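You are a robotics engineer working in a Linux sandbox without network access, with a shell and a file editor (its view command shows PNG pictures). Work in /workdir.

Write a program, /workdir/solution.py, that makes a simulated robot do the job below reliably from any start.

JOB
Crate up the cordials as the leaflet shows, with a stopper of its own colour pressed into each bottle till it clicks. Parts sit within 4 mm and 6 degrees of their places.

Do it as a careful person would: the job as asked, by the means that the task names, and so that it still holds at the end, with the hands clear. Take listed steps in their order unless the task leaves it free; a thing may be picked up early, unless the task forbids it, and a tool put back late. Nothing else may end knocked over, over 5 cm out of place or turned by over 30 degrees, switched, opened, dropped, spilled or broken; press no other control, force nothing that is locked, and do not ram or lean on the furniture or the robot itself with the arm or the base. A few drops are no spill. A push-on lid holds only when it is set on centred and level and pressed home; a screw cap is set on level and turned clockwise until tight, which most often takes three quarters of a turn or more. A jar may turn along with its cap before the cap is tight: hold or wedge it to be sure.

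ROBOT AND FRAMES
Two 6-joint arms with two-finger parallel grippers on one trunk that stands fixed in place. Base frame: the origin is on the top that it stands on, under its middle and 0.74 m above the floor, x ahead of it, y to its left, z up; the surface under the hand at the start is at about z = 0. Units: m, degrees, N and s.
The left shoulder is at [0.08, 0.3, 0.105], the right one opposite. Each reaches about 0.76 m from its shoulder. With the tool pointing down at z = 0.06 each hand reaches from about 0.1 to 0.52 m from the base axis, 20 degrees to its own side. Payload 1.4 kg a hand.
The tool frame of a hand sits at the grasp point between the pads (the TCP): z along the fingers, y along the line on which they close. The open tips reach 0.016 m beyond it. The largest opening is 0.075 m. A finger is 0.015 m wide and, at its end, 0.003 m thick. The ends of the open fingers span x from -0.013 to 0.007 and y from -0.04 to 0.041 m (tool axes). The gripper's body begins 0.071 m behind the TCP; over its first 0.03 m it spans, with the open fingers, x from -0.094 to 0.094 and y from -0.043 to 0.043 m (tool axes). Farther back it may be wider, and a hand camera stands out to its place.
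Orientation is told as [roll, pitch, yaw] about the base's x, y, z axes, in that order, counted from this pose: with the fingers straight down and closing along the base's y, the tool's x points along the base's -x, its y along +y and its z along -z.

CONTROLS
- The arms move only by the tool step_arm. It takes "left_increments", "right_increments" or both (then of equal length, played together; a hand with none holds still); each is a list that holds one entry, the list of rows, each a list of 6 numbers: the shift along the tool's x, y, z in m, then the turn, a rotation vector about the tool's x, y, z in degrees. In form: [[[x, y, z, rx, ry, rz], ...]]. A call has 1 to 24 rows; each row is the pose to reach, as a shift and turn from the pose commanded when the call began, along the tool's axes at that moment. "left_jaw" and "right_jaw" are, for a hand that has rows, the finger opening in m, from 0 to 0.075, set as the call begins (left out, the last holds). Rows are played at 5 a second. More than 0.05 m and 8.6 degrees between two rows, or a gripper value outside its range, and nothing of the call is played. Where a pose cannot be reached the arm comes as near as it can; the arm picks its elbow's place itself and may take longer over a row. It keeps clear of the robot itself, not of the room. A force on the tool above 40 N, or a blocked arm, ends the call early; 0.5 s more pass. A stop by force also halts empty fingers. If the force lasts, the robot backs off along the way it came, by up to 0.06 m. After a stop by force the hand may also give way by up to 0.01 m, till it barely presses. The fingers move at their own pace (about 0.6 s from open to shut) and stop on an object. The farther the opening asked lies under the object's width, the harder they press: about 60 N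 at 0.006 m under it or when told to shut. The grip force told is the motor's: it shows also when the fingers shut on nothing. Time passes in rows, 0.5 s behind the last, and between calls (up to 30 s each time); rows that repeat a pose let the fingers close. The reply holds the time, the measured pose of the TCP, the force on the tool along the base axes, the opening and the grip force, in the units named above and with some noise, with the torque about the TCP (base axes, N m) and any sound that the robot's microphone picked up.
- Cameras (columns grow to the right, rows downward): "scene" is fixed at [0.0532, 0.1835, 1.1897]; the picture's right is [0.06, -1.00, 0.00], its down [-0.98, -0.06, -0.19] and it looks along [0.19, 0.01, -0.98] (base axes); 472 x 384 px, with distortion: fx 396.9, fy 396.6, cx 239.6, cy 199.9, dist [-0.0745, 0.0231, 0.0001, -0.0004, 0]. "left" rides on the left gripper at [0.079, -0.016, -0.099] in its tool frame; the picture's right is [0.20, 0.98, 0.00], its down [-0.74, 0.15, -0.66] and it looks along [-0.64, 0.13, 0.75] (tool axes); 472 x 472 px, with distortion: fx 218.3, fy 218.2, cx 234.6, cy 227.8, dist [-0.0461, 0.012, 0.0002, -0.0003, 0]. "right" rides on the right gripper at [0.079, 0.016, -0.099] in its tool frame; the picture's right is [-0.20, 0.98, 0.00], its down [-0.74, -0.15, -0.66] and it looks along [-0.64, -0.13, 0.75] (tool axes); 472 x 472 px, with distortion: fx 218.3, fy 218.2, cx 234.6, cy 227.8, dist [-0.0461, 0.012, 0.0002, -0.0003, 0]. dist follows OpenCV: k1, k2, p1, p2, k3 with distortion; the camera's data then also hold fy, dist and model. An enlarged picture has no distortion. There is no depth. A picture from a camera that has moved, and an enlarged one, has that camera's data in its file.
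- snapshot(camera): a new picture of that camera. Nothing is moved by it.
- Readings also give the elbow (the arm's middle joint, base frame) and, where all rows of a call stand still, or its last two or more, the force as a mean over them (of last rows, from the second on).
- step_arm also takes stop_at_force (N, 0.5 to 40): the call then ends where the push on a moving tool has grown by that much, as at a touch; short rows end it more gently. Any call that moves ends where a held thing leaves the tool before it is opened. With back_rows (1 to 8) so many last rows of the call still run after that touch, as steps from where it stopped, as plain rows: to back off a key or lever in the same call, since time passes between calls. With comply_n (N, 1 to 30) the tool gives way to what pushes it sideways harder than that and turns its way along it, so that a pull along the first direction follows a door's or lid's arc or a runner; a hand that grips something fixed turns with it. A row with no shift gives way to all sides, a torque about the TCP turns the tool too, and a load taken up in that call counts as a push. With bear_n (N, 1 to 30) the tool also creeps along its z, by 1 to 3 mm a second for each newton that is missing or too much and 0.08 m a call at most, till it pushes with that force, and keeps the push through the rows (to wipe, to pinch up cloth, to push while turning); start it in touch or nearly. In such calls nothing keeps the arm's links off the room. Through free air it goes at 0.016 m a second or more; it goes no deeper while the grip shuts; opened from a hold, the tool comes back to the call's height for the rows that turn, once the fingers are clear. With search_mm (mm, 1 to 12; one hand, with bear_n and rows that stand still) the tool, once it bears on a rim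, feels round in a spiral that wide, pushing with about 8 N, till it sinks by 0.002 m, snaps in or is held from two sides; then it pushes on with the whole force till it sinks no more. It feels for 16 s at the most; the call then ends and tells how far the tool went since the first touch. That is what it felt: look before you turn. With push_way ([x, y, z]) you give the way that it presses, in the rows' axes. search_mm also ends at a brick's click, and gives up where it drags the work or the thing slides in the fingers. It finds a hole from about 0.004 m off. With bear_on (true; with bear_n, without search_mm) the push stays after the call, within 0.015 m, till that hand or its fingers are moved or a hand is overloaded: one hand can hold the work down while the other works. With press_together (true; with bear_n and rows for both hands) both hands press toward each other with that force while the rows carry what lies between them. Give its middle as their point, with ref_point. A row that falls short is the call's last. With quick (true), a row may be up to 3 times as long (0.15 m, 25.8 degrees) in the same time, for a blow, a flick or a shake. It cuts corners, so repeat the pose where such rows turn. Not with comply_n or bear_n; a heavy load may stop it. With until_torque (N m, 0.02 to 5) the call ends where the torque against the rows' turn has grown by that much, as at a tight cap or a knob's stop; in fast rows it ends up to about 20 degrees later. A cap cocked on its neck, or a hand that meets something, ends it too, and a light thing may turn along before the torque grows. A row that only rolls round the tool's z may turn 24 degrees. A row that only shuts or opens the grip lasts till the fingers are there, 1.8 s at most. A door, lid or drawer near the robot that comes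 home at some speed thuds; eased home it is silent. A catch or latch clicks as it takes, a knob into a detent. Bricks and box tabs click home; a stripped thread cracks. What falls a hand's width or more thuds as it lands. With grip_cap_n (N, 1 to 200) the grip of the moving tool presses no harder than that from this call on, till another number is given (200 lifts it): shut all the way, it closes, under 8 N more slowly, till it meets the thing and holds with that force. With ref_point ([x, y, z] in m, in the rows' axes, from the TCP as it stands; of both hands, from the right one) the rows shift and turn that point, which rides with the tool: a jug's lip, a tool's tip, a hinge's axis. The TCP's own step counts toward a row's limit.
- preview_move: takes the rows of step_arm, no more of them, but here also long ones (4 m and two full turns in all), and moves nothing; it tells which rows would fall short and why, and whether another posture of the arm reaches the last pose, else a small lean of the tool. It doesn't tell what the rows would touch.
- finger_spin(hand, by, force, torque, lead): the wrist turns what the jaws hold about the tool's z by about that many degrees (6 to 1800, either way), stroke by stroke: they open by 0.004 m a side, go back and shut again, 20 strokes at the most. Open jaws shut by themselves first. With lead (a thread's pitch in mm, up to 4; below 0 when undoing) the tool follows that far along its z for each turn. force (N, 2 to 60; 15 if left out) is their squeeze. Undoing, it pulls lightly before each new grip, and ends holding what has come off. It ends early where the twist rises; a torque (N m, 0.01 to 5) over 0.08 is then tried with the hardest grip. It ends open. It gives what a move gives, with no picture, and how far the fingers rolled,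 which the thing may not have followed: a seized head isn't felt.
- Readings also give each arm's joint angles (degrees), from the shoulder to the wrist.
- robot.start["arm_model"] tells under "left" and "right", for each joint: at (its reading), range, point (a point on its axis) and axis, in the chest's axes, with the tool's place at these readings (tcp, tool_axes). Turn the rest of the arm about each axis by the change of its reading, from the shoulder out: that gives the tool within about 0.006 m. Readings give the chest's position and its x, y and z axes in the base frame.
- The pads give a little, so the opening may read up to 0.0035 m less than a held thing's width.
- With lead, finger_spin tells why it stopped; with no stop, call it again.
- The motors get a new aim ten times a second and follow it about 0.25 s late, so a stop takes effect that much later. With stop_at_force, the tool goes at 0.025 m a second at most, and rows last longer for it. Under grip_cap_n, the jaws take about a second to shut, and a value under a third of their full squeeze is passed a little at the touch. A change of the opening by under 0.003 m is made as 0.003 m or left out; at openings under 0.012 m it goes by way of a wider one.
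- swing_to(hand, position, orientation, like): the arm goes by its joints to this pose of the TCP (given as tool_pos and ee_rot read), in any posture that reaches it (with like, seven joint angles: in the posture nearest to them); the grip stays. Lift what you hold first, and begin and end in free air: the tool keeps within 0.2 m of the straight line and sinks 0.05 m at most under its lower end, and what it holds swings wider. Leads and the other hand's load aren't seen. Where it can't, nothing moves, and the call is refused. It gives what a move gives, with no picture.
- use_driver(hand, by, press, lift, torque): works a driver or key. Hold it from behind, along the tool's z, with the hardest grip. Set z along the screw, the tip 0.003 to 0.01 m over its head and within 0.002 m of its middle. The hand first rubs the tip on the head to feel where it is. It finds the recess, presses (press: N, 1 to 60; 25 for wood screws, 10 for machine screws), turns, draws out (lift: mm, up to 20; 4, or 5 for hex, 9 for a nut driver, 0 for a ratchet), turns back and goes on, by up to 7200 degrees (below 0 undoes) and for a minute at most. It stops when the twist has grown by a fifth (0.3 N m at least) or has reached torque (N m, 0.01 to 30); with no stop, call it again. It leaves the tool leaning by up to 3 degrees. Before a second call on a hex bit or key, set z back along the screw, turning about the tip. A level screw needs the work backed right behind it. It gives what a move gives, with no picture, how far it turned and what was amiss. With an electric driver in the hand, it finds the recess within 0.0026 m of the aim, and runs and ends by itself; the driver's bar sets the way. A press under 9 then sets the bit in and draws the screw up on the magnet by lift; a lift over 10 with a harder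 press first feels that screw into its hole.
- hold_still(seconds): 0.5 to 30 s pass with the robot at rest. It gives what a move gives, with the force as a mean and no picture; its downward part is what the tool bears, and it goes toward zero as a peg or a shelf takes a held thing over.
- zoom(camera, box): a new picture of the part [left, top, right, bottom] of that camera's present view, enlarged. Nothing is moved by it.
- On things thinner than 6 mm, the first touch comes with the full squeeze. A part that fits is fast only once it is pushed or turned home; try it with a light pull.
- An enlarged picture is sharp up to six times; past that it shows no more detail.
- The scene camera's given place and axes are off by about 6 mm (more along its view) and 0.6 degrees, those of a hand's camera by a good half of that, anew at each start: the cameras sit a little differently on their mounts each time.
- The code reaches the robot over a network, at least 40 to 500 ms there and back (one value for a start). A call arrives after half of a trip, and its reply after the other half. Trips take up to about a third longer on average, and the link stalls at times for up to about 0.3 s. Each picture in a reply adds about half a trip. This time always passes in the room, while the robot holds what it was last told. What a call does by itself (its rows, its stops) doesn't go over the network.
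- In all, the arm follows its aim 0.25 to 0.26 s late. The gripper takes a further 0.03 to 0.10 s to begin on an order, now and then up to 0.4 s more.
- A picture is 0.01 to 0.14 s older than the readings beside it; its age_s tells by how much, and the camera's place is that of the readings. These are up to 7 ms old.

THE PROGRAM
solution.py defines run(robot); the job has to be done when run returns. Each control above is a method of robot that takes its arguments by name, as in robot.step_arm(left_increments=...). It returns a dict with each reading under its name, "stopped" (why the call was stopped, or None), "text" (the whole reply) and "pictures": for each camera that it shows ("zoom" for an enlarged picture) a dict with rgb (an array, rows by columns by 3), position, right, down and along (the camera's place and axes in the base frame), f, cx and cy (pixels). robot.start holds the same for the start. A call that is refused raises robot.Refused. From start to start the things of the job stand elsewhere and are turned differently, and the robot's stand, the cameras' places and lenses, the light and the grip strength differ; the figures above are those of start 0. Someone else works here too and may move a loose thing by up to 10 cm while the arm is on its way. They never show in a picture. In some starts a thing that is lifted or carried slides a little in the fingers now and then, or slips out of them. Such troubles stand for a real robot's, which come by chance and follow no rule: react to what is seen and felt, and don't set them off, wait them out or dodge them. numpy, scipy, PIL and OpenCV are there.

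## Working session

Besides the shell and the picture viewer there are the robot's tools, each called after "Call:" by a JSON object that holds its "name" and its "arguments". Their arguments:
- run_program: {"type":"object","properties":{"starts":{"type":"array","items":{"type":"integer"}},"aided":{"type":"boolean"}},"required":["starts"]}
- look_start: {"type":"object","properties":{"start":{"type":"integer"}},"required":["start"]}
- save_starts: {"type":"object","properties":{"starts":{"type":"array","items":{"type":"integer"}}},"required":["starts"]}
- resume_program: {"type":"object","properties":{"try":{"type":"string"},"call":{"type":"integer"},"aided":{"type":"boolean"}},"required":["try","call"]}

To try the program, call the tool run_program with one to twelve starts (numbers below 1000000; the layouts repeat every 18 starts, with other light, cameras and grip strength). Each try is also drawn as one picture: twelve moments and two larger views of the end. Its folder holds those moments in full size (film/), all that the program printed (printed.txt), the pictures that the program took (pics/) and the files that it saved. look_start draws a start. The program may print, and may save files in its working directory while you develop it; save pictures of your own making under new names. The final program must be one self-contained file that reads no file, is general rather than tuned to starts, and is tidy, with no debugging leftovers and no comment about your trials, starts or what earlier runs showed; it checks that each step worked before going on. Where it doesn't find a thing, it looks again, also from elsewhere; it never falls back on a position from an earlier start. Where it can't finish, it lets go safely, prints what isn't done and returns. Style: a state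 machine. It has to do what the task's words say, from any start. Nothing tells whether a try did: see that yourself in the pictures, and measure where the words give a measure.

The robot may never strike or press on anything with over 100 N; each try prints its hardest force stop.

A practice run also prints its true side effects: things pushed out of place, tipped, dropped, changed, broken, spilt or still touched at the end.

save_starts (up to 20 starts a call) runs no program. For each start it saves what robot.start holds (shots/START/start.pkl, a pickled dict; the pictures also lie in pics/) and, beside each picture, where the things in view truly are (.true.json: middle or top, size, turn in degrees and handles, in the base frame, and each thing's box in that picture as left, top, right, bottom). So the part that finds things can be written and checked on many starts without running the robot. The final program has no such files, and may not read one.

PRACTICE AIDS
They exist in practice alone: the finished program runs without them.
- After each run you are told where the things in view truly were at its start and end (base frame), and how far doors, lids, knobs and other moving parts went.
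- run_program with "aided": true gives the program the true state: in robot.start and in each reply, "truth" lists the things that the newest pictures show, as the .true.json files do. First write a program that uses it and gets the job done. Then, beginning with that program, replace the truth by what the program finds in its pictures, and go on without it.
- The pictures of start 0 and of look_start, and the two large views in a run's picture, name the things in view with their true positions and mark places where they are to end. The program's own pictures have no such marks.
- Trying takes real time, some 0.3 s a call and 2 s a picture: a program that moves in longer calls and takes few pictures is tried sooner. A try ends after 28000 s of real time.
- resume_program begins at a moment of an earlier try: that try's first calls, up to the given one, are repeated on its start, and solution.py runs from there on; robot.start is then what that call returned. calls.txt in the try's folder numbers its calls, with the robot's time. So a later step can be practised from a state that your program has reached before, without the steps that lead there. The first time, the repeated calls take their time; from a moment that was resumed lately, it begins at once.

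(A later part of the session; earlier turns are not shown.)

Call:
{"name": "run_program", "arguments": {"starts": [236,254,226,228,230,231,232,233,235,237,239,242], "aided": true}}

```text
start 236: the program ran to its end; ended at 1661 s after 876 calls; force stops 0; side effects: none; picture: runs/039_start236/film.png
truly, at the start (base frame, m): cordial crate middle [0.388, -0.073, 0.037], turned 99.0 degrees; long divider middle [0.439, 0.304, 0.055], turned -70.0 degrees; short divider middle [0.345, 0.269, 0.055], turned -70.0 degrees; short divider middle [0.392, 0.287, 0.055], turned -70.0 degrees; plum cordial bottle middle [0.346, -0.46, 0.083], turned 76.0 degrees; apple cordial bottle middle [0.576, -0.144, 0.083], turned -29.0 degrees; rhubarb cordial bottle middle [0.351, -0.255, 0.083], turned -6.0 degrees; rhubarb cordial bottle middle [0.25, -0.198, 0.026], turned 115.0 degrees; apple cordial bottle middle [0.448, -0.277, 0.083], turned -99.0 degrees; plum cordial bottle middle [0.141, -0.114, 0.083], turned 48.0 degrees; purple stopper middle [0.447, 0.088, 0.015], turned -89.0 degrees; yellow stopper middle [0.38, 0.087, 0.015], turned -172.0 degrees; pink stopper middle [0.57, 0.044, 0.015], turned 38.0 degrees; pink stopper middle [0.325, 0.082, 0.015], turned 136.0 degrees; yellow stopper middle [0.185, -0.017, 0.015], turned 134.0 degrees; purple stopper middle [0.13, 0.105, 0.015], turned 98.0 degrees
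truly, at the end (base frame, m): cordial crate middle [0.388, -0.073, 0.037], turned 99.0 degrees; long divider middle [0.389, -0.073, 0.051], turned -81.0 degrees; short divider middle [0.393, -0.102, 0.051], turned 11.0 degrees; short divider middle [0.384, -0.044, 0.051], turned 11.0 degrees; plum cordial bottle middle [0.409, -0.009, 0.091], turned 145.0 degrees; apple cordial bottle middle [0.419, -0.067, 0.091], turned 10.0 degrees; rhubarb cordial bottle middle [0.427, -0.124, 0.091], turned 40.0 degrees; rhubarb cordial bottle middle [0.349, -0.019, 0.091], turned -109.0 degrees; apple cordial bottle middle [0.361, -0.078, 0.091], turned -39.0 degrees; plum cordial bottle middle [0.37, -0.134, 0.091], turned 47.0 degrees; purple stopper middle [0.409, -0.009, 0.174], turned -81.0 degrees; yellow stopper middle [0.419, -0.067, 0.174], turned -114.0 degrees; pink stopper middle [0.427, -0.124, 0.174], turned 7.0 degrees; pink stopper middle [0.349, -0.019, 0.174], turned 143.0 degrees; yellow stopper middle [0.361, -0.078, 0.174], turned 50.0 degrees; purple stopper middle [0.37, -0.134, 0.174], turned 57.0 degrees
Trouble: the apple stopper is not where it was.
The crate is packed and all bottles are stoppered.
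pictures 345 time 1660.1 rss 298
calls 877 cpu 154

start 254: the program ran to its end; ended at 1483 s after 849 calls; force stops 0; side effects: none; picture: runs/039_start254/film.png
truly, at the start (base frame, m): cordial crate middle [0.388, -0.073, 0.037], turned 99.0 degrees; long divider middle [0.439, 0.304, 0.055], turned -70.0 degrees; short divider middle [0.345, 0.269, 0.055], turned -70.0 degrees; short divider middle [0.392, 0.287, 0.055], turned -70.0 degrees; plum cordial bottle middle [0.346, -0.46, 0.083], turned 76.0 degrees; apple cordial bottle middle [0.576, -0.144, 0.083], turned -29.0 degrees; rhubarb cordial bottle middle [0.351, -0.255, 0.083], turned -6.0 degrees; rhubarb cordial bottle middle [0.25, -0.198, 0.026], turned 115.0 degrees; apple cordial bottle middle [0.448, -0.277, 0.083], turned -99.0 degrees; plum cordial bottle middle [0.141, -0.114, 0.083], turned 48.0 degrees; purple stopper middle [0.447, 0.088, 0.015], turned -89.0 degrees; yellow stopper middle [0.38, 0.087, 0.015], turned -172.0 degrees; pink stopper middle [0.57, 0.044, 0.015], turned 38.0 degrees; pink stopper middle [0.325, 0.082, 0.015], turned 136.0 degrees; yellow stopper middle [0.185, -0.017, 0.015], turned 134.0 degrees; purple stopper middle [0.13, 0.105, 0.015], turned 98.0 degrees
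truly, at the end (base frame, m): cordial crate middle [0.387, -0.073, 0.037], turned 99.0 degrees; long divider middle [0.387, -0.073, 0.051], turned -81.0 degrees; short divider middle [0.392, -0.102, 0.051], turned 9.0 degrees; short divider middle [0.382, -0.043, 0.051], turned 8.0 degrees; plum cordial bottle middle [0.407, -0.009, 0.091], turned 146.0 degrees; apple cordial bottle middle [0.417, -0.067, 0.091], turned 0.0 degrees; rhubarb cordial bottle middle [0.425, -0.128, 0.091], turned 43.0 degrees; rhubarb cordial bottle middle [0.347, -0.019, 0.091], turned -164.0 degrees; apple cordial bottle middle [0.357, -0.078, 0.091], turned -39.0 degrees; plum cordial bottle middle [0.367, -0.135, 0.091], turned 37.0 degrees; purple stopper middle [0.407, -0.009, 0.174], turned -79.0 degrees; yellow stopper middle [0.357, -0.078, 0.174], turned -152.0 degrees; pink stopper middle [0.425, -0.128, 0.174], turned 9.0 degrees; pink stopper middle [0.347, -0.019, 0.174], turned 145.0 degrees; yellow stopper middle [0.417, -0.067, 0.174], turned 132.0 degrees; purple stopper middle [0.367, -0.135, 0.174], turned 67.0 degrees
The crate is packed and all bottles are stoppered.
pictures 317 time 1482.5 rss 281
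calls 850 cpu 134

start 226: the program ran to its end; ended at 1563 s after 871 calls; force stops 0; side effects: none; picture: runs/039_start226/film.png
truly, at the start (base frame, m): cordial crate middle [0.365, 0.013, 0.037], turned -77.0 degrees; long divider middle [0.47, 0.29, 0.055], turned -70.0 degrees; short divider middle [0.376, 0.257, 0.055], turned -70.0 degrees; short divider middle [0.423, 0.274, 0.055], turned -70.0 degrees; plum cordial bottle middle [0.394, -0.242, 0.083], turned -8.0 degrees; apple cordial bottle middle [0.195, -0.207, 0.083], turned 33.0 degrees; rhubarb cordial bottle middle [0.58, -0.191, 0.083], turned 44.0 degrees; rhubarb cordial bottle middle [0.548, -0.28, 0.083], turned 84.0 degrees; apple cordial bottle middle [0.555, -0.103, 0.083], turned -150.0 degrees; plum cordial bottle middle [0.326, -0.374, 0.083], turned -40.0 degrees; purple stopper middle [0.241, -0.392, 0.015], turned 38.0 degrees; yellow stopper middle [0.21, 0.294, 0.015], turned -162.0 degrees; pink stopper middle [0.356, -0.127, 0.015], turned -91.0 degrees; pink stopper middle [0.158, 0.018, 0.015], turned -15.0 degrees; yellow stopper middle [0.285, -0.216, 0.015], turned 22.0 degrees; divider rack middle [0.423, 0.274, 0.013], turned -70.0 degrees
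truly, at the end (base frame, m): cordial crate middle [0.367, 0.013, 0.037], turned -78.0 degrees; long divider middle [0.367, 0.014, 0.051], turned -78.0 degrees; short divider middle [0.36, 0.042, 0.051], turned 11.0 degrees; short divider middle [0.373, -0.015, 0.051], turned 12.0 degrees; plum cordial bottle middle [0.383, 0.078, 0.091], turned 14.0 degrees; apple cordial bottle middle [0.396, 0.018, 0.091], turned 68.0 degrees; rhubarb cordial bottle middle [0.325, 0.065, 0.091], turned 118.0 degrees; rhubarb cordial bottle middle [0.408, -0.037, 0.091], turned 108.0 degrees; apple cordial bottle middle [0.34, 0.006, 0.091], turned -126.0 degrees; plum cordial bottle middle [0.352, -0.049, 0.091], turned 12.0 degrees; purple stopper middle [0.352, -0.049, 0.174], turned 129.0 degrees; yellow stopper middle [0.396, 0.018, 0.174], turned 162.0 degrees; pink stopper middle [0.408, -0.037, 0.174], turned -149.0 degrees; pink stopper middle [0.325, 0.065, 0.174], turned 8.0 degrees; yellow stopper middle [0.34, 0.006, 0.174], turned 65.0 degrees; purple stopper middle [0.383, 0.078, 0.174], turned 3.0 degrees
The crate is packed and all bottles are stoppered.
pictures 345 time 1562.8 rss 291
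calls 872 cpu 147

start 228: the program ran to its end; ended at 527 s after 208 calls; force stops 0; side effects: none; picture: runs/039_start228/film.png
truly, at the start (base frame, m): cordial crate middle [0.377, -0.225, 0.037], turned -87.0 degrees; long divider middle [0.354, 0.048, 0.055], turned -125.0 degrees; short divider middle [0.272, 0.105, 0.055], turned -125.0 degrees; short divider middle [0.313, 0.076, 0.055], turned -125.0 degrees; plum cordial bottle middle [0.144, -0.55, 0.083], turned 117.0 degrees; apple cordial bottle middle [0.478, -0.523, 0.083], turned -128.0 degrees; rhubarb cordial bottle middle [0.369, -0.527, 0.083], turned 140.0 degrees; rhubarb cordial bottle middle [0.522, -0.408, 0.083], turned 143.0 degrees; apple cordial bottle middle [0.322, -0.405, 0.083], turned -10.0 degrees; plum cordial bottle middle [0.531, -0.231, 0.083], turned 128.0 degrees; purple stopper middle [0.251, -0.441, 0.015], turned 114.0 degrees; yellow stopper middle [0.503, -0.317, 0.015], turned 138.0 degrees; pink stopper middle [0.188, -0.157, 0.015], turned 124.0 degrees; pink stopper middle [0.375, -0.628, 0.015], turned -93.0 degrees; yellow stopper middle [0.148, -0.47, 0.015], turned 63.0 degrees; purple stopper middle [0.285, -0.178, 0.013], turned 30.0 degrees
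truly, at the end (base frame, m): cordial crate middle [0.377, -0.226, 0.037], turned -87.0 degrees; long divider middle [0.383, -0.221, 0.083], turned -91.0 degrees; short divider middle [0.272, 0.105, 0.055], turned -125.0 degrees; short divider middle [0.313, 0.076, 0.055], turned -125.0 degrees; plum cordial bottle middle [0.144, -0.551, 0.083], turned 117.0 degrees; apple cordial bottle middle [0.478, -0.523, 0.083], turned -128.0 degrees; rhubarb cordial bottle middle [0.369, -0.527, 0.083], turned 140.0 degrees; rhubarb cordial bottle middle [0.522, -0.408, 0.083], turned 143.0 degrees; apple cordial bottle middle [0.322, -0.405, 0.083], turned -10.0 degrees; plum cordial bottle middle [0.531, -0.231, 0.083], turned 128.0 degrees; purple stopper middle [0.251, -0.441, 0.015], turned 114.0 degrees; yellow stopper middle [0.503, -0.317, 0.015], turned 138.0 degrees; pink stopper middle [0.188, -0.157, 0.015], turned 124.0 degrees; pink stopper middle [0.375, -0.628, 0.015], turned -93.0 degrees; yellow stopper middle [0.148, -0.47, 0.015], turned 63.0 degrees; purple stopper middle [0.285, -0.178, 0.013], turned 30.0 degrees
Trouble: the right arm was stopped.
Trouble: no way is found to bring the long divider to its place.
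Trouble: no way is found to bring the long divider to its place.
Trouble: no way is found to bring the long divider to its place.
Trouble: no way is found to bring the long divider to its place.
Trouble: no way is found to bring the long divider to its place.
Trouble: no way is found to bring the long divider to its place.
Trouble: no way is found to bring the long divider to its place.
Trouble: no way is found to bring the long divider to its place.
Not done: long divider, short divider, short divider, plum bottle, apple bottle, rhubarb bottle, rhubarb bottle, apple bottle, plum bottle, plum stopper, apple stopper, rhubarb stopper, rhubarb stopper, apple stopper, plum stopper.
pictures 136 time 526.8 rss 329
calls 209 cpu 248

start 230: the program ran to its end; ended at 1519 s after 828 calls; force stops 0; side effects: none; picture: runs/039_start230/film.png
truly, at the start (base frame, m): cordial crate middle [0.405, 0.014, 0.037], turned -92.0 degrees; long divider middle [0.44, 0.246, 0.055], turned -89.0 degrees; short divider middle [0.34, 0.245, 0.055], turned -89.0 degrees; short divider middle [0.39, 0.246, 0.055], turned -89.0 degrees; plum cordial bottle middle [0.177, -0.204, 0.083], turned -68.0 degrees; apple cordial bottle middle [0.375, -0.356, 0.083], turned 107.0 degrees; rhubarb cordial bottle middle [0.338, -0.185, 0.083], turned -89.0 degrees; rhubarb cordial bottle middle [0.24, -0.395, 0.083], turned 51.0 degrees; apple cordial bottle middle [0.142, -0.092, 0.083], turned -77.0 degrees; plum cordial bottle middle [0.552, -0.075, 0.083], turned 117.0 degrees; yellow stopper middle [0.547, 0.023, 0.015], turned 52.0 degrees; pink stopper middle [0.23, 0.248, 0.015], turned -120.0 degrees; pink stopper middle [0.549, -0.168, 0.015], turned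 145.0 degrees; yellow stopper middle [0.294, 0.067, 0.015], turned 106.0 degrees; purple stopper middle [0.277, 0.152, 0.013], turned 87.0 degrees; divider rack middle [0.39, 0.246, 0.013], turned -89.0 degrees
truly, at the end (base frame, m): cordial crate middle [0.405, 0.014, 0.037], turned -92.0 degrees; long divider middle [0.405, 0.013, 0.051], turned -92.0 degrees; short divider middle [0.407, 0.043, 0.051], turned -2.0 degrees; short divider middle [0.404, -0.016, 0.051], turned -1.0 degrees; plum cordial bottle middle [0.437, 0.07, 0.091], turned -41.0 degrees; apple cordial bottle middle [0.375, 0.013, 0.091], turned 175.0 degrees; rhubarb cordial bottle middle [0.377, 0.074, 0.091], turned -72.0 degrees; rhubarb cordial bottle middle [0.431, -0.048, 0.091], turned 118.0 degrees; apple cordial bottle middle [0.435, 0.012, 0.091], turned -49.0 degrees; plum cordial bottle middle [0.375, -0.045, 0.091], turned 135.0 degrees; purple stopper middle [0.437, 0.07, 0.174], turned -133.0 degrees; yellow stopper middle [0.435, 0.012, 0.174], turned 78.0 degrees; pink stopper middle [0.377, 0.074, 0.174], turned 176.0 degrees; pink stopper middle [0.431, -0.048, 0.174], turned 172.0 degrees; yellow stopper middle [0.375, 0.013, 0.174], turned 75.0 degrees; purple stopper middle [0.375, -0.045, 0.174], turned 117.0 degrees
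The crate is packed and all bottles are stoppered.
pictures 311 time 1518.7 rss 314
calls 829 cpu 139

start 231: the program ran to its end; ended at 1567 s after 847 calls; force stops 0; side effects: none; picture: runs/039_start231/film.png
truly, at the start (base frame, m): cordial crate middle [0.359, -0.06, 0.037], turned -82.0 degrees; long divider middle [0.373, 0.167, 0.055], turned -93.0 degrees; short divider middle [0.273, 0.173, 0.055], turned -93.0 degrees; short divider middle [0.323, 0.17, 0.055], turned -93.0 degrees; plum cordial bottle middle [0.171, -0.433, 0.083], turned 121.0 degrees; apple cordial bottle middle [0.513, -0.332, 0.083], turned -147.0 degrees; rhubarb cordial bottle middle [0.463, -0.231, 0.083], turned 102.0 degrees; rhubarb cordial bottle middle [0.292, -0.49, 0.083], turned 29.0 degrees; apple cordial bottle middle [0.354, -0.293, 0.083], turned -166.0 degrees; plum cordial bottle middle [0.518, -0.147, 0.083], turned 113.0 degrees; purple stopper middle [0.535, -0.243, 0.015], turned 35.0 degrees; yellow stopper middle [0.439, 0.126, 0.015], turned 170.0 degrees; pink stopper middle [0.102, 0.054, 0.015], turned 142.0 degrees; pink stopper middle [0.245, -0.074, 0.015], turned 80.0 degrees; purple stopper middle [0.445, 0.076, 0.015], turned -92.0 degrees; divider rack middle [0.323, 0.17, 0.013], turned -93.0 degrees
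truly, at the end (base frame, m): cordial crate middle [0.359, -0.06, 0.037], turned -81.0 degrees; long divider middle [0.359, -0.06, 0.051], turned -81.0 degrees; short divider middle [0.364, -0.089, 0.051], turned -172.0 degrees; short divider middle [0.355, -0.031, 0.051], turned -172.0 degrees; plum cordial bottle middle [0.378, 0.001, 0.091], turned -148.0 degrees; apple cordial bottle middle [0.33, -0.063, 0.091], turned -98.0 degrees; rhubarb cordial bottle middle [0.321, -0.005, 0.091], turned 130.0 degrees; rhubarb cordial bottle middle [0.395, -0.116, 0.091], turned 119.0 degrees; apple cordial bottle middle [0.387, -0.057, 0.091], turned -107.0 degrees; plum cordial bottle middle [0.338, -0.123, 0.091], turned 143.0 degrees; purple stopper middle [0.338, -0.123, 0.174], turned 54.0 degrees; yellow stopper middle [0.387, -0.057, 0.174], turned 150.0 degrees; pink stopper middle [0.395, -0.116, 0.174], turned 72.0 degrees; pink stopper middle [0.321, -0.005, 0.174], turned 65.0 degrees; yellow stopper middle [0.33, -0.063, 0.174], turned 87.0 degrees; purple stopper middle [0.378, 0.001, 0.174], turned -31.0 degrees
Trouble: the rhubarb stopper is not where it was.
The crate is packed and all bottles are stoppered.
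pictures 315 time 1566.3 rss 288
calls 848 cpu 146

start 232: the program ran to its end; ended at 1658 s after 820 calls; force stops 0; side effects: none; picture: runs/039_start232/film.png
truly, at the start (base frame, m): cordial crate middle [0.348, -0.156, 0.037], turned -91.0 degrees; long divider middle [0.49, 0.081, 0.055], turned -89.0 degrees; short divider middle [0.39, 0.08, 0.055], turned -89.0 degrees; short divider middle [0.44, 0.081, 0.055], turned -89.0 degrees; plum cordial bottle middle [0.2, -0.527, 0.083], turned -155.0 degrees; apple cordial bottle middle [0.283, -0.632, 0.083], turned 47.0 degrees; rhubarb cordial bottle middle [0.552, -0.377, 0.083], turned 152.0 degrees; rhubarb cordial bottle middle [0.288, -0.463, 0.083], turned -87.0 degrees; apple cordial bottle middle [0.163, -0.183, 0.083], turned -141.0 degrees; plum cordial bottle middle [0.441, -0.548, 0.083], turned -114.0 degrees; purple stopper middle [0.375, -0.348, 0.015], turned 79.0 degrees; yellow stopper middle [0.33, 0.121, 0.015], turned 51.0 degrees; pink stopper middle [0.315, -0.338, 0.015], turned 25.0 degrees; pink stopper middle [0.379, -0.438, 0.015], turned -29.0 degrees; yellow stopper middle [0.346, -0.544, 0.015], turned -57.0 degrees; purple stopper middle [0.481, -0.225, 0.015], turned -57.0 degrees
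truly, at the end (base frame, m): cordial crate middle [0.37, -0.157, 0.037], turned -103.0 degrees; long divider middle [0.37, -0.157, 0.051], turned -103.0 degrees; short divider middle [0.364, -0.186, 0.051], turned 167.0 degrees; short divider middle [0.377, -0.128, 0.051], turned -15.0 degrees; plum cordial bottle middle [0.327, -0.207, 0.091], turned -69.0 degrees; apple cordial bottle middle [0.399, -0.163, 0.091], turned 164.0 degrees; rhubarb cordial bottle middle [0.353, -0.092, 0.091], turned 174.0 degrees; rhubarb cordial bottle middle [0.384, -0.221, 0.091], turned -12.0 degrees; apple cordial bottle middle [0.341, -0.148, 0.091], turned -145.0 degrees; plum cordial bottle middle [0.411, -0.106, 0.091], turned -47.0 degrees; purple stopper middle [0.411, -0.106, 0.174], turned 115.0 degrees; yellow stopper middle [0.341, -0.148, 0.174], turned 48.0 degrees; pink stopper middle [0.384, -0.221, 0.174], turned 41.0 degrees; pink stopper middle [0.353, -0.092, 0.174], turned 26.0 degrees; yellow stopper middle [0.399, -0.163, 0.174], turned 11.0 degrees; purple stopper middle [0.327, -0.207, 0.174], turned -121.0 degrees
Trouble: the right arm was stopped.
The crate is packed and all bottles are stoppered.
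pictures 344 time 1657.0 rss 274
calls 821 cpu 154

start 233: the program ran to its end; ended at 1443 s after 758 calls; force stops 0; side effects: none; picture: runs/039_start233/film.png
truly, at the start (base frame, m): cordial crate middle [0.567, -0.205, 0.037], turned -59.0 degrees; long divider middle [0.351, 0.169, 0.055], turned -121.0 degrees; short divider middle [0.266, 0.221, 0.055], turned -121.0 degrees; short divider middle [0.308, 0.195, 0.055], turned -121.0 degrees; plum cordial bottle middle [0.178, -0.484, 0.083], turned 178.0 degrees; apple cordial bottle middle [0.439, -0.427, 0.083], turned -68.0 degrees; rhubarb cordial bottle middle [0.202, -0.411, 0.083], turned -9.0 degrees; rhubarb cordial bottle middle [0.319, -0.097, 0.083], turned 49.0 degrees; apple cordial bottle middle [0.34, -0.452, 0.083], turned 116.0 degrees; plum cordial bottle middle [0.165, -0.22, 0.083], turned 111.0 degrees; purple stopper middle [0.38, -0.261, 0.015], turned 145.0 degrees; yellow stopper middle [0.157, -0.043, 0.015], turned 24.0 degrees; pink stopper middle [0.405, -0.074, 0.015], turned 74.0 degrees; pink stopper middle [0.351, -0.353, 0.015], turned -63.0 degrees; yellow stopper middle [0.202, 0.026, 0.013], turned -72.0 degrees; purple stopper middle [0.407, -0.158, 0.015], turned 171.0 degrees
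truly, at the end (base frame, m): cordial crate middle [0.532, -0.207, 0.037], turned -36.0 degrees; long divider middle [0.533, -0.208, 0.051], turned 144.0 degrees; short divider middle [0.557, -0.225, 0.051], turned -126.0 degrees; short divider middle [0.509, -0.19, 0.051], turned -127.0 degrees; plum cordial bottle middle [0.564, -0.266, 0.091], turned -78.0 degrees; apple cordial bottle middle [0.515, -0.23, 0.091], turned -42.0 degrees; rhubarb cordial bottle middle [0.466, -0.196, 0.091], turned 45.0 degrees; rhubarb cordial bottle middle [0.598, -0.218, 0.091], turned 31.0 degrees; apple cordial bottle middle [0.551, -0.182, 0.091], turned 160.0 degrees; plum cordial bottle middle [0.503, -0.149, 0.091], turned 95.0 degrees; purple stopper middle [0.503, -0.149, 0.174], turned 141.0 degrees; yellow stopper middle [0.515, -0.23, 0.174], turned -30.0 degrees; pink stopper middle [0.466, -0.196, 0.174], turned 58.0 degrees; pink stopper middle [0.598, -0.218, 0.174], turned -52.0 degrees; yellow stopper middle [0.551, -0.182, 0.174], turned 125.0 degrees; purple stopper middle [0.564, -0.266, 0.174], turned -154.0 degrees
The crate is packed and all bottles are stoppered.
pictures 277 time 1442.6 rss 268
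calls 759 cpu 146

start 235: the program ran to its end; ended at 1637 s after 842 calls; force stops 0; side effects: none; picture: runs/039_start235/film.png
truly, at the start (base frame, m): cordial crate middle [0.56, 0.034, 0.037], turned -166.0 degrees; long divider middle [0.406, 0.42, 0.055], turned -65.0 degrees; short divider middle [0.316, 0.378, 0.055], turned -65.0 degrees; short divider middle [0.361, 0.399, 0.055], turned -65.0 degrees; plum cordial bottle middle [0.263, -0.191, 0.083], turned -106.0 degrees; apple cordial bottle middle [0.568, -0.125, 0.083], turned 112.0 degrees; rhubarb cordial bottle middle [0.362, -0.265, 0.083], turned -24.0 degrees; rhubarb cordial bottle middle [0.373, 0.035, 0.083], turned -49.0 degrees; apple cordial bottle middle [0.131, -0.028, 0.083], turned -126.0 degrees; plum cordial bottle middle [0.481, -0.148, 0.083], turned 63.0 degrees; yellow stopper middle [0.346, 0.221, 0.015], turned -139.0 degrees; pink stopper middle [0.129, 0.055, 0.015], turned 87.0 degrees; pink stopper middle [0.346, -0.083, 0.015], turned -52.0 degrees; yellow stopper middle [0.343, 0.165, 0.015], turned -177.0 degrees; purple stopper middle [0.391, 0.157, 0.015], turned 84.0 degrees; divider rack middle [0.361, 0.399, 0.013], turned -65.0 degrees
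truly, at the end (base frame, m): cordial crate middle [0.524, 0.034, 0.037], turned -155.0 degrees; long divider middle [0.524, 0.034, 0.051], turned 25.0 degrees; short divider middle [0.497, 0.021, 0.051], turned -63.0 degrees; short divider middle [0.55, 0.046, 0.051], turned -63.0 degrees; plum cordial bottle middle [0.457, 0.035, 0.091], turned -61.0 degrees; apple cordial bottle middle [0.537, 0.008, 0.091], turned 128.0 degrees; rhubarb cordial bottle middle [0.484, -0.017, 0.091], turned 1.0 degrees; rhubarb cordial bottle middle [0.562, 0.085, 0.091], turned -33.0 degrees; apple cordial bottle middle [0.51, 0.06, 0.091], turned -60.0 degrees; plum cordial bottle middle [0.589, 0.031, 0.091], turned 87.0 degrees; purple stopper middle [0.589, 0.031, 0.174], turned 113.0 degrees; yellow stopper middle [0.51, 0.06, 0.174], turned -123.0 degrees; pink stopper middle [0.484, -0.017, 0.174], turned 63.0 degrees; pink stopper middle [0.562, 0.085, 0.174], turned 4.0 degrees; yellow stopper middle [0.537, 0.008, 0.174], turned -152.0 degrees; purple stopper middle [0.457, 0.035, 0.174], turned 78.0 degrees
The crate is packed and all bottles are stoppered.
pictures 316 time 1636.7 rss 272
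calls 843 cpu 241

start 237: the program ran to its end; ended at 1480 s after 794 calls; force stops 0; side effects: none; picture: runs/039_start237/film.png
truly, at the start (base frame, m): cordial crate middle [0.401, 0.018, 0.037], turned -92.0 degrees; long divider middle [0.379, 0.263, 0.055], turned -99.0 degrees; short divider middle [0.28, 0.278, 0.055], turned -99.0 degrees; short divider middle [0.329, 0.271, 0.055], turned -99.0 degrees; plum cordial bottle middle [0.246, -0.396, 0.083], turned 153.0 degrees; apple cordial bottle middle [0.548, -0.347, 0.083], turned -73.0 degrees; rhubarb cordial bottle middle [0.334, -0.351, 0.083], turned -154.0 degrees; rhubarb cordial bottle middle [0.561, -0.081, 0.083], turned -121.0 degrees; apple cordial bottle middle [0.111, -0.151, 0.083], turned 9.0 degrees; plum cordial bottle middle [0.621, -0.218, 0.083], turned 95.0 degrees; yellow stopper middle [0.203, 0.017, 0.015], turned 98.0 degrees; pink stopper middle [0.424, -0.195, 0.015], turned -91.0 degrees; pink stopper middle [0.331, -0.257, 0.015], turned 17.0 degrees; yellow stopper middle [0.151, 0.053, 0.015], turned -19.0 degrees; purple stopper middle [0.459, 0.205, 0.015], turned 99.0 degrees; divider rack middle [0.329, 0.271, 0.013], turned -99.0 degrees
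truly, at the end (base frame, m): cordial crate middle [0.401, 0.018, 0.037], turned -92.0 degrees; long divider middle [0.401, 0.019, 0.051], turned 88.0 degrees; short divider middle [0.402, 0.048, 0.051], turned 176.0 degrees; short divider middle [0.4, -0.01, 0.051], turned 176.0 degrees; plum cordial bottle middle [0.368, -0.039, 0.091], turned -150.0 degrees; apple cordial bottle middle [0.372, 0.022, 0.091], turned -5.0 degrees; rhubarb cordial bottle middle [0.427, -0.04, 0.091], turned -106.0 degrees; rhubarb cordial bottle middle [0.373, 0.08, 0.091], turned -65.0 degrees; apple cordial bottle middle [0.43, 0.017, 0.091], turned 37.0 degrees; plum cordial bottle middle [0.431, 0.075, 0.091], turned 161.0 degrees; purple stopper middle [0.368, -0.039, 0.174], turned -102.0 degrees; yellow stopper middle [0.372, 0.022, 0.174], turned -12.0 degrees; pink stopper middle [0.427, -0.04, 0.174], turned -72.0 degrees; pink stopper middle [0.373, 0.08, 0.174], turned 56.0 degrees; yellow stopper middle [0.43, 0.017, 0.174], turned -61.0 degrees; purple stopper middle [0.431, 0.075, 0.174], turned 76.0 degrees
The crate is packed and all bottles are stoppered.
pictures 286 time 1479.4 rss 290
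calls 795 cpu 125

start 239: the program ran to its end; ended at 1493 s after 827 calls; force stops 0; side effects: none; picture: runs/039_start239/film.png
truly, at the start (base frame, m): cordial crate middle [0.417, 0.127, 0.037], turned 164.0 degrees; long divider middle [0.47, 0.355, 0.055], turned -112.0 degrees; short divider middle [0.378, 0.393, 0.055], turned -112.0 degrees; short divider middle [0.424, 0.374, 0.055], turned -112.0 degrees; plum cordial bottle middle [0.473, -0.308, 0.083], turned -156.0 degrees; apple cordial bottle middle [0.388, -0.205, 0.083], turned -22.0 degrees; rhubarb cordial bottle middle [0.64, 0.094, 0.083], turned -67.0 degrees; rhubarb cordial bottle middle [0.146, -0.051, 0.083], turned -148.0 degrees; apple cordial bottle middle [0.433, -0.121, 0.083], turned 167.0 degrees; plum cordial bottle middle [0.281, -0.131, 0.083], turned -23.0 degrees; purple stopper middle [0.243, -0.294, 0.015], turned -167.0 degrees; pink stopper middle [0.192, 0.155, 0.013], turned -66.0 degrees; pink stopper middle [0.565, -0.132, 0.015], turned 78.0 degrees; yellow stopper middle [0.265, 0.385, 0.015], turned 14.0 degrees; purple stopper middle [0.341, -0.058, 0.015], turned -147.0 degrees; divider rack middle [0.424, 0.374, 0.013], turned -112.0 degrees
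truly, at the end (base frame, m): cordial crate middle [0.42, 0.128, 0.037], turned -174.0 degrees; long divider middle [0.419, 0.128, 0.051], turned -174.0 degrees; short divider middle [0.39, 0.125, 0.051], turned 99.0 degrees; short divider middle [0.449, 0.131, 0.051], turned 97.0 degrees; plum cordial bottle middle [0.356, 0.149, 0.091], turned -69.0 degrees; apple cordial bottle middle [0.424, 0.1, 0.091], turned 5.0 degrees; rhubarb cordial bottle middle [0.473, 0.165, 0.091], turned -62.0 degrees; rhubarb cordial bottle middle [0.363, 0.093, 0.091], turned -102.0 degrees; apple cordial bottle middle [0.413, 0.157, 0.091], turned -176.0 degrees; plum cordial bottle middle [0.48, 0.104, 0.091], turned 13.0 degrees; purple stopper middle [0.48, 0.104, 0.174], turned -122.0 degrees; yellow stopper middle [0.413, 0.157, 0.174], turned 0.0 degrees; pink stopper middle [0.473, 0.165, 0.174], turned 46.0 degrees; pink stopper middle [0.363, 0.093, 0.174], turned 114.0 degrees; yellow stopper middle [0.424, 0.1, 0.174], turned -61.0 degrees; purple stopper middle [0.356, 0.149, 0.174], turned -122.0 degrees
The crate is packed and all bottles are stoppered.
pictures 305 time 1492.2 rss 287
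calls 828 cpu 152

start 242: the program ran to its end; ended at 1508 s after 749 calls; force stops 0; side effects: none; picture: runs/039_start242/film.png
truly, at the start (base frame, m): cordial crate middle [0.417, -0.04, 0.037], turned -9.0 degrees; long divider middle [0.259, 0.196, 0.055], turned -29.0 degrees; short divider middle [0.211, 0.108, 0.055], turned -29.0 degrees; short divider middle [0.235, 0.152, 0.055], turned -29.0 degrees; plum cordial bottle middle [0.688, -0.363, 0.083], turned 151.0 degrees; apple cordial bottle middle [0.751, -0.147, 0.083], turned -147.0 degrees; rhubarb cordial bottle middle [0.329, -0.441, 0.083], turned 147.0 degrees; rhubarb cordial bottle middle [0.532, -0.182, 0.083], turned -38.0 degrees; apple cordial bottle middle [0.514, -0.324, 0.083], turned 99.0 degrees; plum cordial bottle middle [0.435, -0.473, 0.083], turned 157.0 degrees; purple stopper middle [0.461, -0.218, 0.015], turned 114.0 degrees; yellow stopper middle [0.202, -0.021, 0.015], turned -39.0 degrees; pink stopper middle [0.334, -0.304, 0.015], turned 130.0 degrees; pink stopper middle [0.586, 0.023, 0.015], turned 50.0 degrees; yellow stopper middle [0.114, -0.095, 0.015], turned -4.0 degrees; purple stopper middle [0.159, 0.025, 0.015], turned 16.0 degrees
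truly, at the end (base frame, m): cordial crate middle [0.382, -0.04, 0.037], turned -9.0 degrees; long divider middle [0.382, -0.039, 0.051], turned -9.0 degrees; short divider middle [0.411, -0.045, 0.051], turned -98.0 degrees; short divider middle [0.353, -0.035, 0.051], turned -99.0 degrees; plum cordial bottle middle [0.434, -0.078, 0.091], turned -158.0 degrees; apple cordial bottle middle [0.378, -0.067, 0.091], turned -115.0 degrees; rhubarb cordial bottle middle [0.32, -0.058, 0.091], turned -142.0 degrees; rhubarb cordial bottle middle [0.444, -0.019, 0.091], turned -17.0 degrees; apple cordial bottle middle [0.385, -0.01, 0.091], turned 129.0 degrees; plum cordial bottle middle [0.327, -0.002, 0.091], turned -142.0 degrees; purple stopper middle [0.434, -0.078, 0.174], turned 134.0 degrees; yellow stopper middle [0.378, -0.067, 0.174], turned -68.0 degrees; pink stopper middle [0.32, -0.058, 0.174], turned 170.0 degrees; pink stopper middle [0.444, -0.019, 0.174], turned 31.0 degrees; yellow stopper middle [0.385, -0.01, 0.174], turned -14.0 degrees; purple stopper middle [0.327, -0.002, 0.174], turned 37.0 degrees
The crate is packed and all bottles are stoppered.
pictures 294 time 1507.0 rss 278
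calls 750 cpu 115
```

```bash
cd /workdir; ./py tmp/t99.py "(39,)" | head -8; ./py tmp/t100.py "(39,)"; ./lg 039_start228 55 135 | grep -v "THING\|zero" | cut -c1-170 | head -90
```

```text
66 before [1.65 2.48 3.15 3.44 3.93] end [1.65 2.71 3.13 3.54 3.93] change [0.   1.   1.16 1.41 1.41 1.41]
n>3.5 1 1 n>4 0 0 runs 11
039_start239 (0, -1) [ 3.93 -0.07] [ 3.93 -0.07]
039_start231 (1, 1) [ 1.47 -1.64] [ 1.94 -2.7 ]
039_start239 (1, -1) [2.45 1.93] [2.45 1.93]
039_start235 (-1, -1) [2.52 0.67] [ 3.01 -0.66]
039_start237 (0, -1) [-2.99  0.38] [-2.99  0.38]
039_start239 (-1, -1) [ 1.53 -0.66] [ 2.42 -1.76]
039_start230 1 171 short divider VERIFY 0 | 323 apple bottle VERIFY -3 | 482 apple bottle VERIFY 0 end 1.0
039_start237 -1 210 short divider VERIFY 0 | 457 apple bottle VERIFY -4 | 605 apple stopper VERIFY -2 end -2.0
039_start239 1 248 short divider VERIFY 0 | 487 apple bottle VERIFY 3 end 3.0
first [22] last [6 8 7 1]
 55 fit left 0.77 0.57 0.55 0.69 0.47 0.38 0.55 0.22
 55 fit right 0.89 0.35 0.79 0.54
 55 fit scene 0.55 0.58 0.66
 56 fit left 0.77 0.61 0.42 0.44
 58 fit left 0.76 0.58 0.47 0.52 0.08
 58 fit scene 0.65 0.51 0.98 0.56
 60 fit left 0.50 0.62 0.09
 60 fit scene 0.46 0.43
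 60 BETTER apple stopper [ 13.6 1.4 13. 57.8 -43.4 -94.1] err[ 7.7 -7.1 -1.9] tilt 63.2/0
 60 fit left 0.51 0.61 0.49
 60 fit scene 0.45 0.58
 62 fit left 0.58 0.48 0.42 0.55 0.47
 62 fit scene 0.87 0.39 0.46 0.16
 62 BETTER apple stopper [-1.4 2.7 0.2 -0. -0. 0. ] err[ 5.1 -3.9 -0.5] tilt 0.0/0
 62 fit left 0.58 0.48 0.44 0.55 0.50
 62 fit scene 0.87 0.39 0.46 0.17
 62 fit left 0.68 0.46 0.46 0.55 0.47
 62 fit scene 0.85 0.42 0.48 0.17
 62 BETTER apple stopper [-1.1 2.1 0.2 -0. -0. -0.4] err[ 4.6 -3.8 -0.5] tilt 0.0/0
 62 fit left 0.68 0.46 0.46 0.55 0.50
 62 fit scene 0.85 0.42 0.48 0.18
 63 fit left 0.65 0.53 0.63 0.06
 63 BETTER rhubarb stopper [ 13.6 -1.4 12. -88.5 -7.3 146.7] err[ 5.9 -1.8 -1.8] tilt 62.2/0
 63 fit left 0.65 0.52 0.66 0.71
 64 fit scene 0.54 0.48
 76 fit scene 0.83 0.60 0.45 0.77 0.71 0.37 0.44 0.42 0.38 0.53 0.52 0.50 0.66 0.27 0.39 0.36 0.51
 78 fit left 0.80 0.35 0.37 0.65 0.43 0.31 0.37 0.39 0.52 0.43 0.69 0.43 0.29 0.51
 80 fit left 0.74 0.40 0.30 0.27 0.45 0.35 0.41 0.39 0.66 0.38 0.49 0.26 0.55
 82 fit left 0.71 0.43 0.35 0.51 0.42 0.25 0.31 0.21 0.47 0.37 0.38 0.44 0.42 0.47 0.66
 85 fit right 0.93 0.70 0.55 0.49 0.46 0.61 0.53 0.57 0.82
 87 fit right 0.92 0.54 0.56 0.73 0.54 0.74 0.45 0.59
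 89 fit right 0.78 0.60 0.60 0.47 0.53 0.57 0.44 0.57
 89 CHOOSE
 89 APPROACH long divider [354.1 50.8 55.6] right lean 28 [58. 0. 66.] price 5.0 to [ 379.5 -226.1 7.8]
 91 go left [-91. -42. 26. -47. 18. 22.] miss [-0.8 -0.2 -1.9]
 93 go right [ 48. 50. -55. -23. 1. 8.] miss [-0. -6.7 -1.1]
 94 fit scene 0.77 0.41 0.47 0.39 0.36 0.34 0.42 0.49 0.47 0.68 0.60 0.18 0.29 0.35
 95 fit right 0.67 0.44 0.39
 96 go right [ 48. 47. -45. -29. 1. 8.] miss [-1.2 -0.4 -0.2]
 96 REACH
 97 fit right long divider n221 s0.64 err[-1.7 2.8 0.6] tilt 1.3/0
 98 glide r miss [-0.9 0.7 1.4] push 0.0 F [4. 3. 0.] jaw 22.4 tilt 0.3
 99 fit right long divider n265 s0.77 err[-1.2 2.5 -0.3] tilt 0.9/0
 100 glide r miss [-0.7 -0. -0.8] push 0.0 F [1. 2. 1.] jaw 22.4 tilt 0.3
 100 GRASP
 101 LIFT
 102 glide r miss [ 1.1 1. -4.2] h 27.7 push 0.0 F [-1. -2. -2.] jaw 3.0 tilt 0.2
 103 fit right long divider n191 s0.93 err[-0.7 3.6 -0.9] tilt 1.0/1 miss [-25.5 277.4 27.3]
 104 fit scene 0.77 0.43 0.45 0.37 0.36 0.35 0.42 0.49 0.47 0.69 0.60 0.18 0.29 0.35
 104 CARRY
 106 STOPPED stopped in row 11 (right hand): the held thing left the tool; the commanded pose is now the measured one
 107 TROUBLE the right arm was stopped
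 107 RECOVER
 107 LOST long divider [ 386.3 -213.3 147.1]
 109 TRACE
 110 TRUTH NEW long divider [ 383. -221. 83.] -91.0 25
 112 fit left long divider n103 s0.08 err[ -4.1 -4.8 -32.2] tilt 0.1/25
 112 fit right long divider n61 s0.22 err[ -4.1 -4.8 -32.2] tilt 0.1/25
 112 fit scene long divider n23 s0.34 err[ -3.8 -6.3 -30.6] tilt 2.3/25
 112 BETTER crate [ 0.1 0. -0.1 0.1 -0. -0.1] err[ 2. -0.3 -0.3] tilt 0.2/0
 112 fit left long divider n102 s0.08 err[ -3.8 -5.1 -32.4] tilt 0.2/25
 112 fit right long divider n60 s0.24 err[ -3.8 -5.1 -32.4] tilt 0.2/25
 112 fit scene long divider n23 s0.32 err[ -3.5 -6.1 -32.2] tilt 0.7/25
 112 fit left long divider n101 s0.07 err[ -4.3 -4.8 -32.2] tilt 0.1/25
 112 fit right long divider n63 s0.25 err[ -4.3 -4.8 -32.2] tilt 0.1/25
 112 fit scene long divider n22 s0.30 err[ -3.8 -6.2 -30.6] tilt 2.2/25
 112 BETTER long divider [-0.7 0.6 0.3 0.7 -2.5 0.4] err[ -3.8 -6.2 -30.6] tilt 2.2/25
 112 fit left long divider n99 s0.05 err[ -3.8 -8.4 -30.3] tilt 3.3/25
 112 fit right long divider n94 s0.50 err[ -3.4 -8.5 -30.4] tilt 3.1/25
 112 fit scene long divider n26 s0.39 err[ -2.6 -9.4 -30. ] tilt 3.3/25
 112 NEG long divider left seen 0.00 match 0.00 n99 s0.05 err[ -2.6 -9.4 -30. ] tilt 3.3/25
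 115 fit left long divider n45 s0.04 err[-30.2 272.3 -27.4] tilt 2.8/25
 115 fit right long divider n155 s0.09 err[-29.8 272.4 -27.4] tilt 2.8/25
 115 fit scene long divider n169 s0.64 err[-30.2 273.9 -28.4] tilt 2.0/25
 115 fit left long divider n44 s0.03 err[-30.5 271.8 -27.4] tilt 2.8/25
 115 fit right long divider n154 s0.09 err[-30.5 271.8 -27.4] tilt 2.8/25
 115 fit scene long divider n169 s0.65 err[-30.7 273.3 -28.4] tilt 2.0/25
 115 BETTER long divider [ 0.7 -0.3 -0.8 -0.1 1.1 -0.1] err[-30.7 273.3 -28.4] tilt 2.0/25
 115 fit left long divider n44 s0.04 err[-30.5 275.3 -29.2] tilt 2.9/25
 115 fit right long divider n160 s0.09 err[-30.5 275.3 -29.2] tilt 2.9/25
 115 fit scene long divider n133 s0.67 err[-29.6 274.6 -29.4] tilt 3.0/25
 115 NEG rack left seen 0.00 match 0.00 n0 s0.00 
 115 NEG long divider left seen 0.00 match 0.00 n45 s0.04 err[-30.2 273.9 -28.4] tilt 2.0/25
 115 NEG long divider right seen 0.00 match 0.00 n155 s0.09 err[-30.2 273.9 -28.4] tilt 2.0/25
 115 SEARCH
 128 fit scene 
 128 CHOOSE
 128 TROUBLE no way is found to bring the long divider to its place
 128 RECOVER
 128 SEARCH
```

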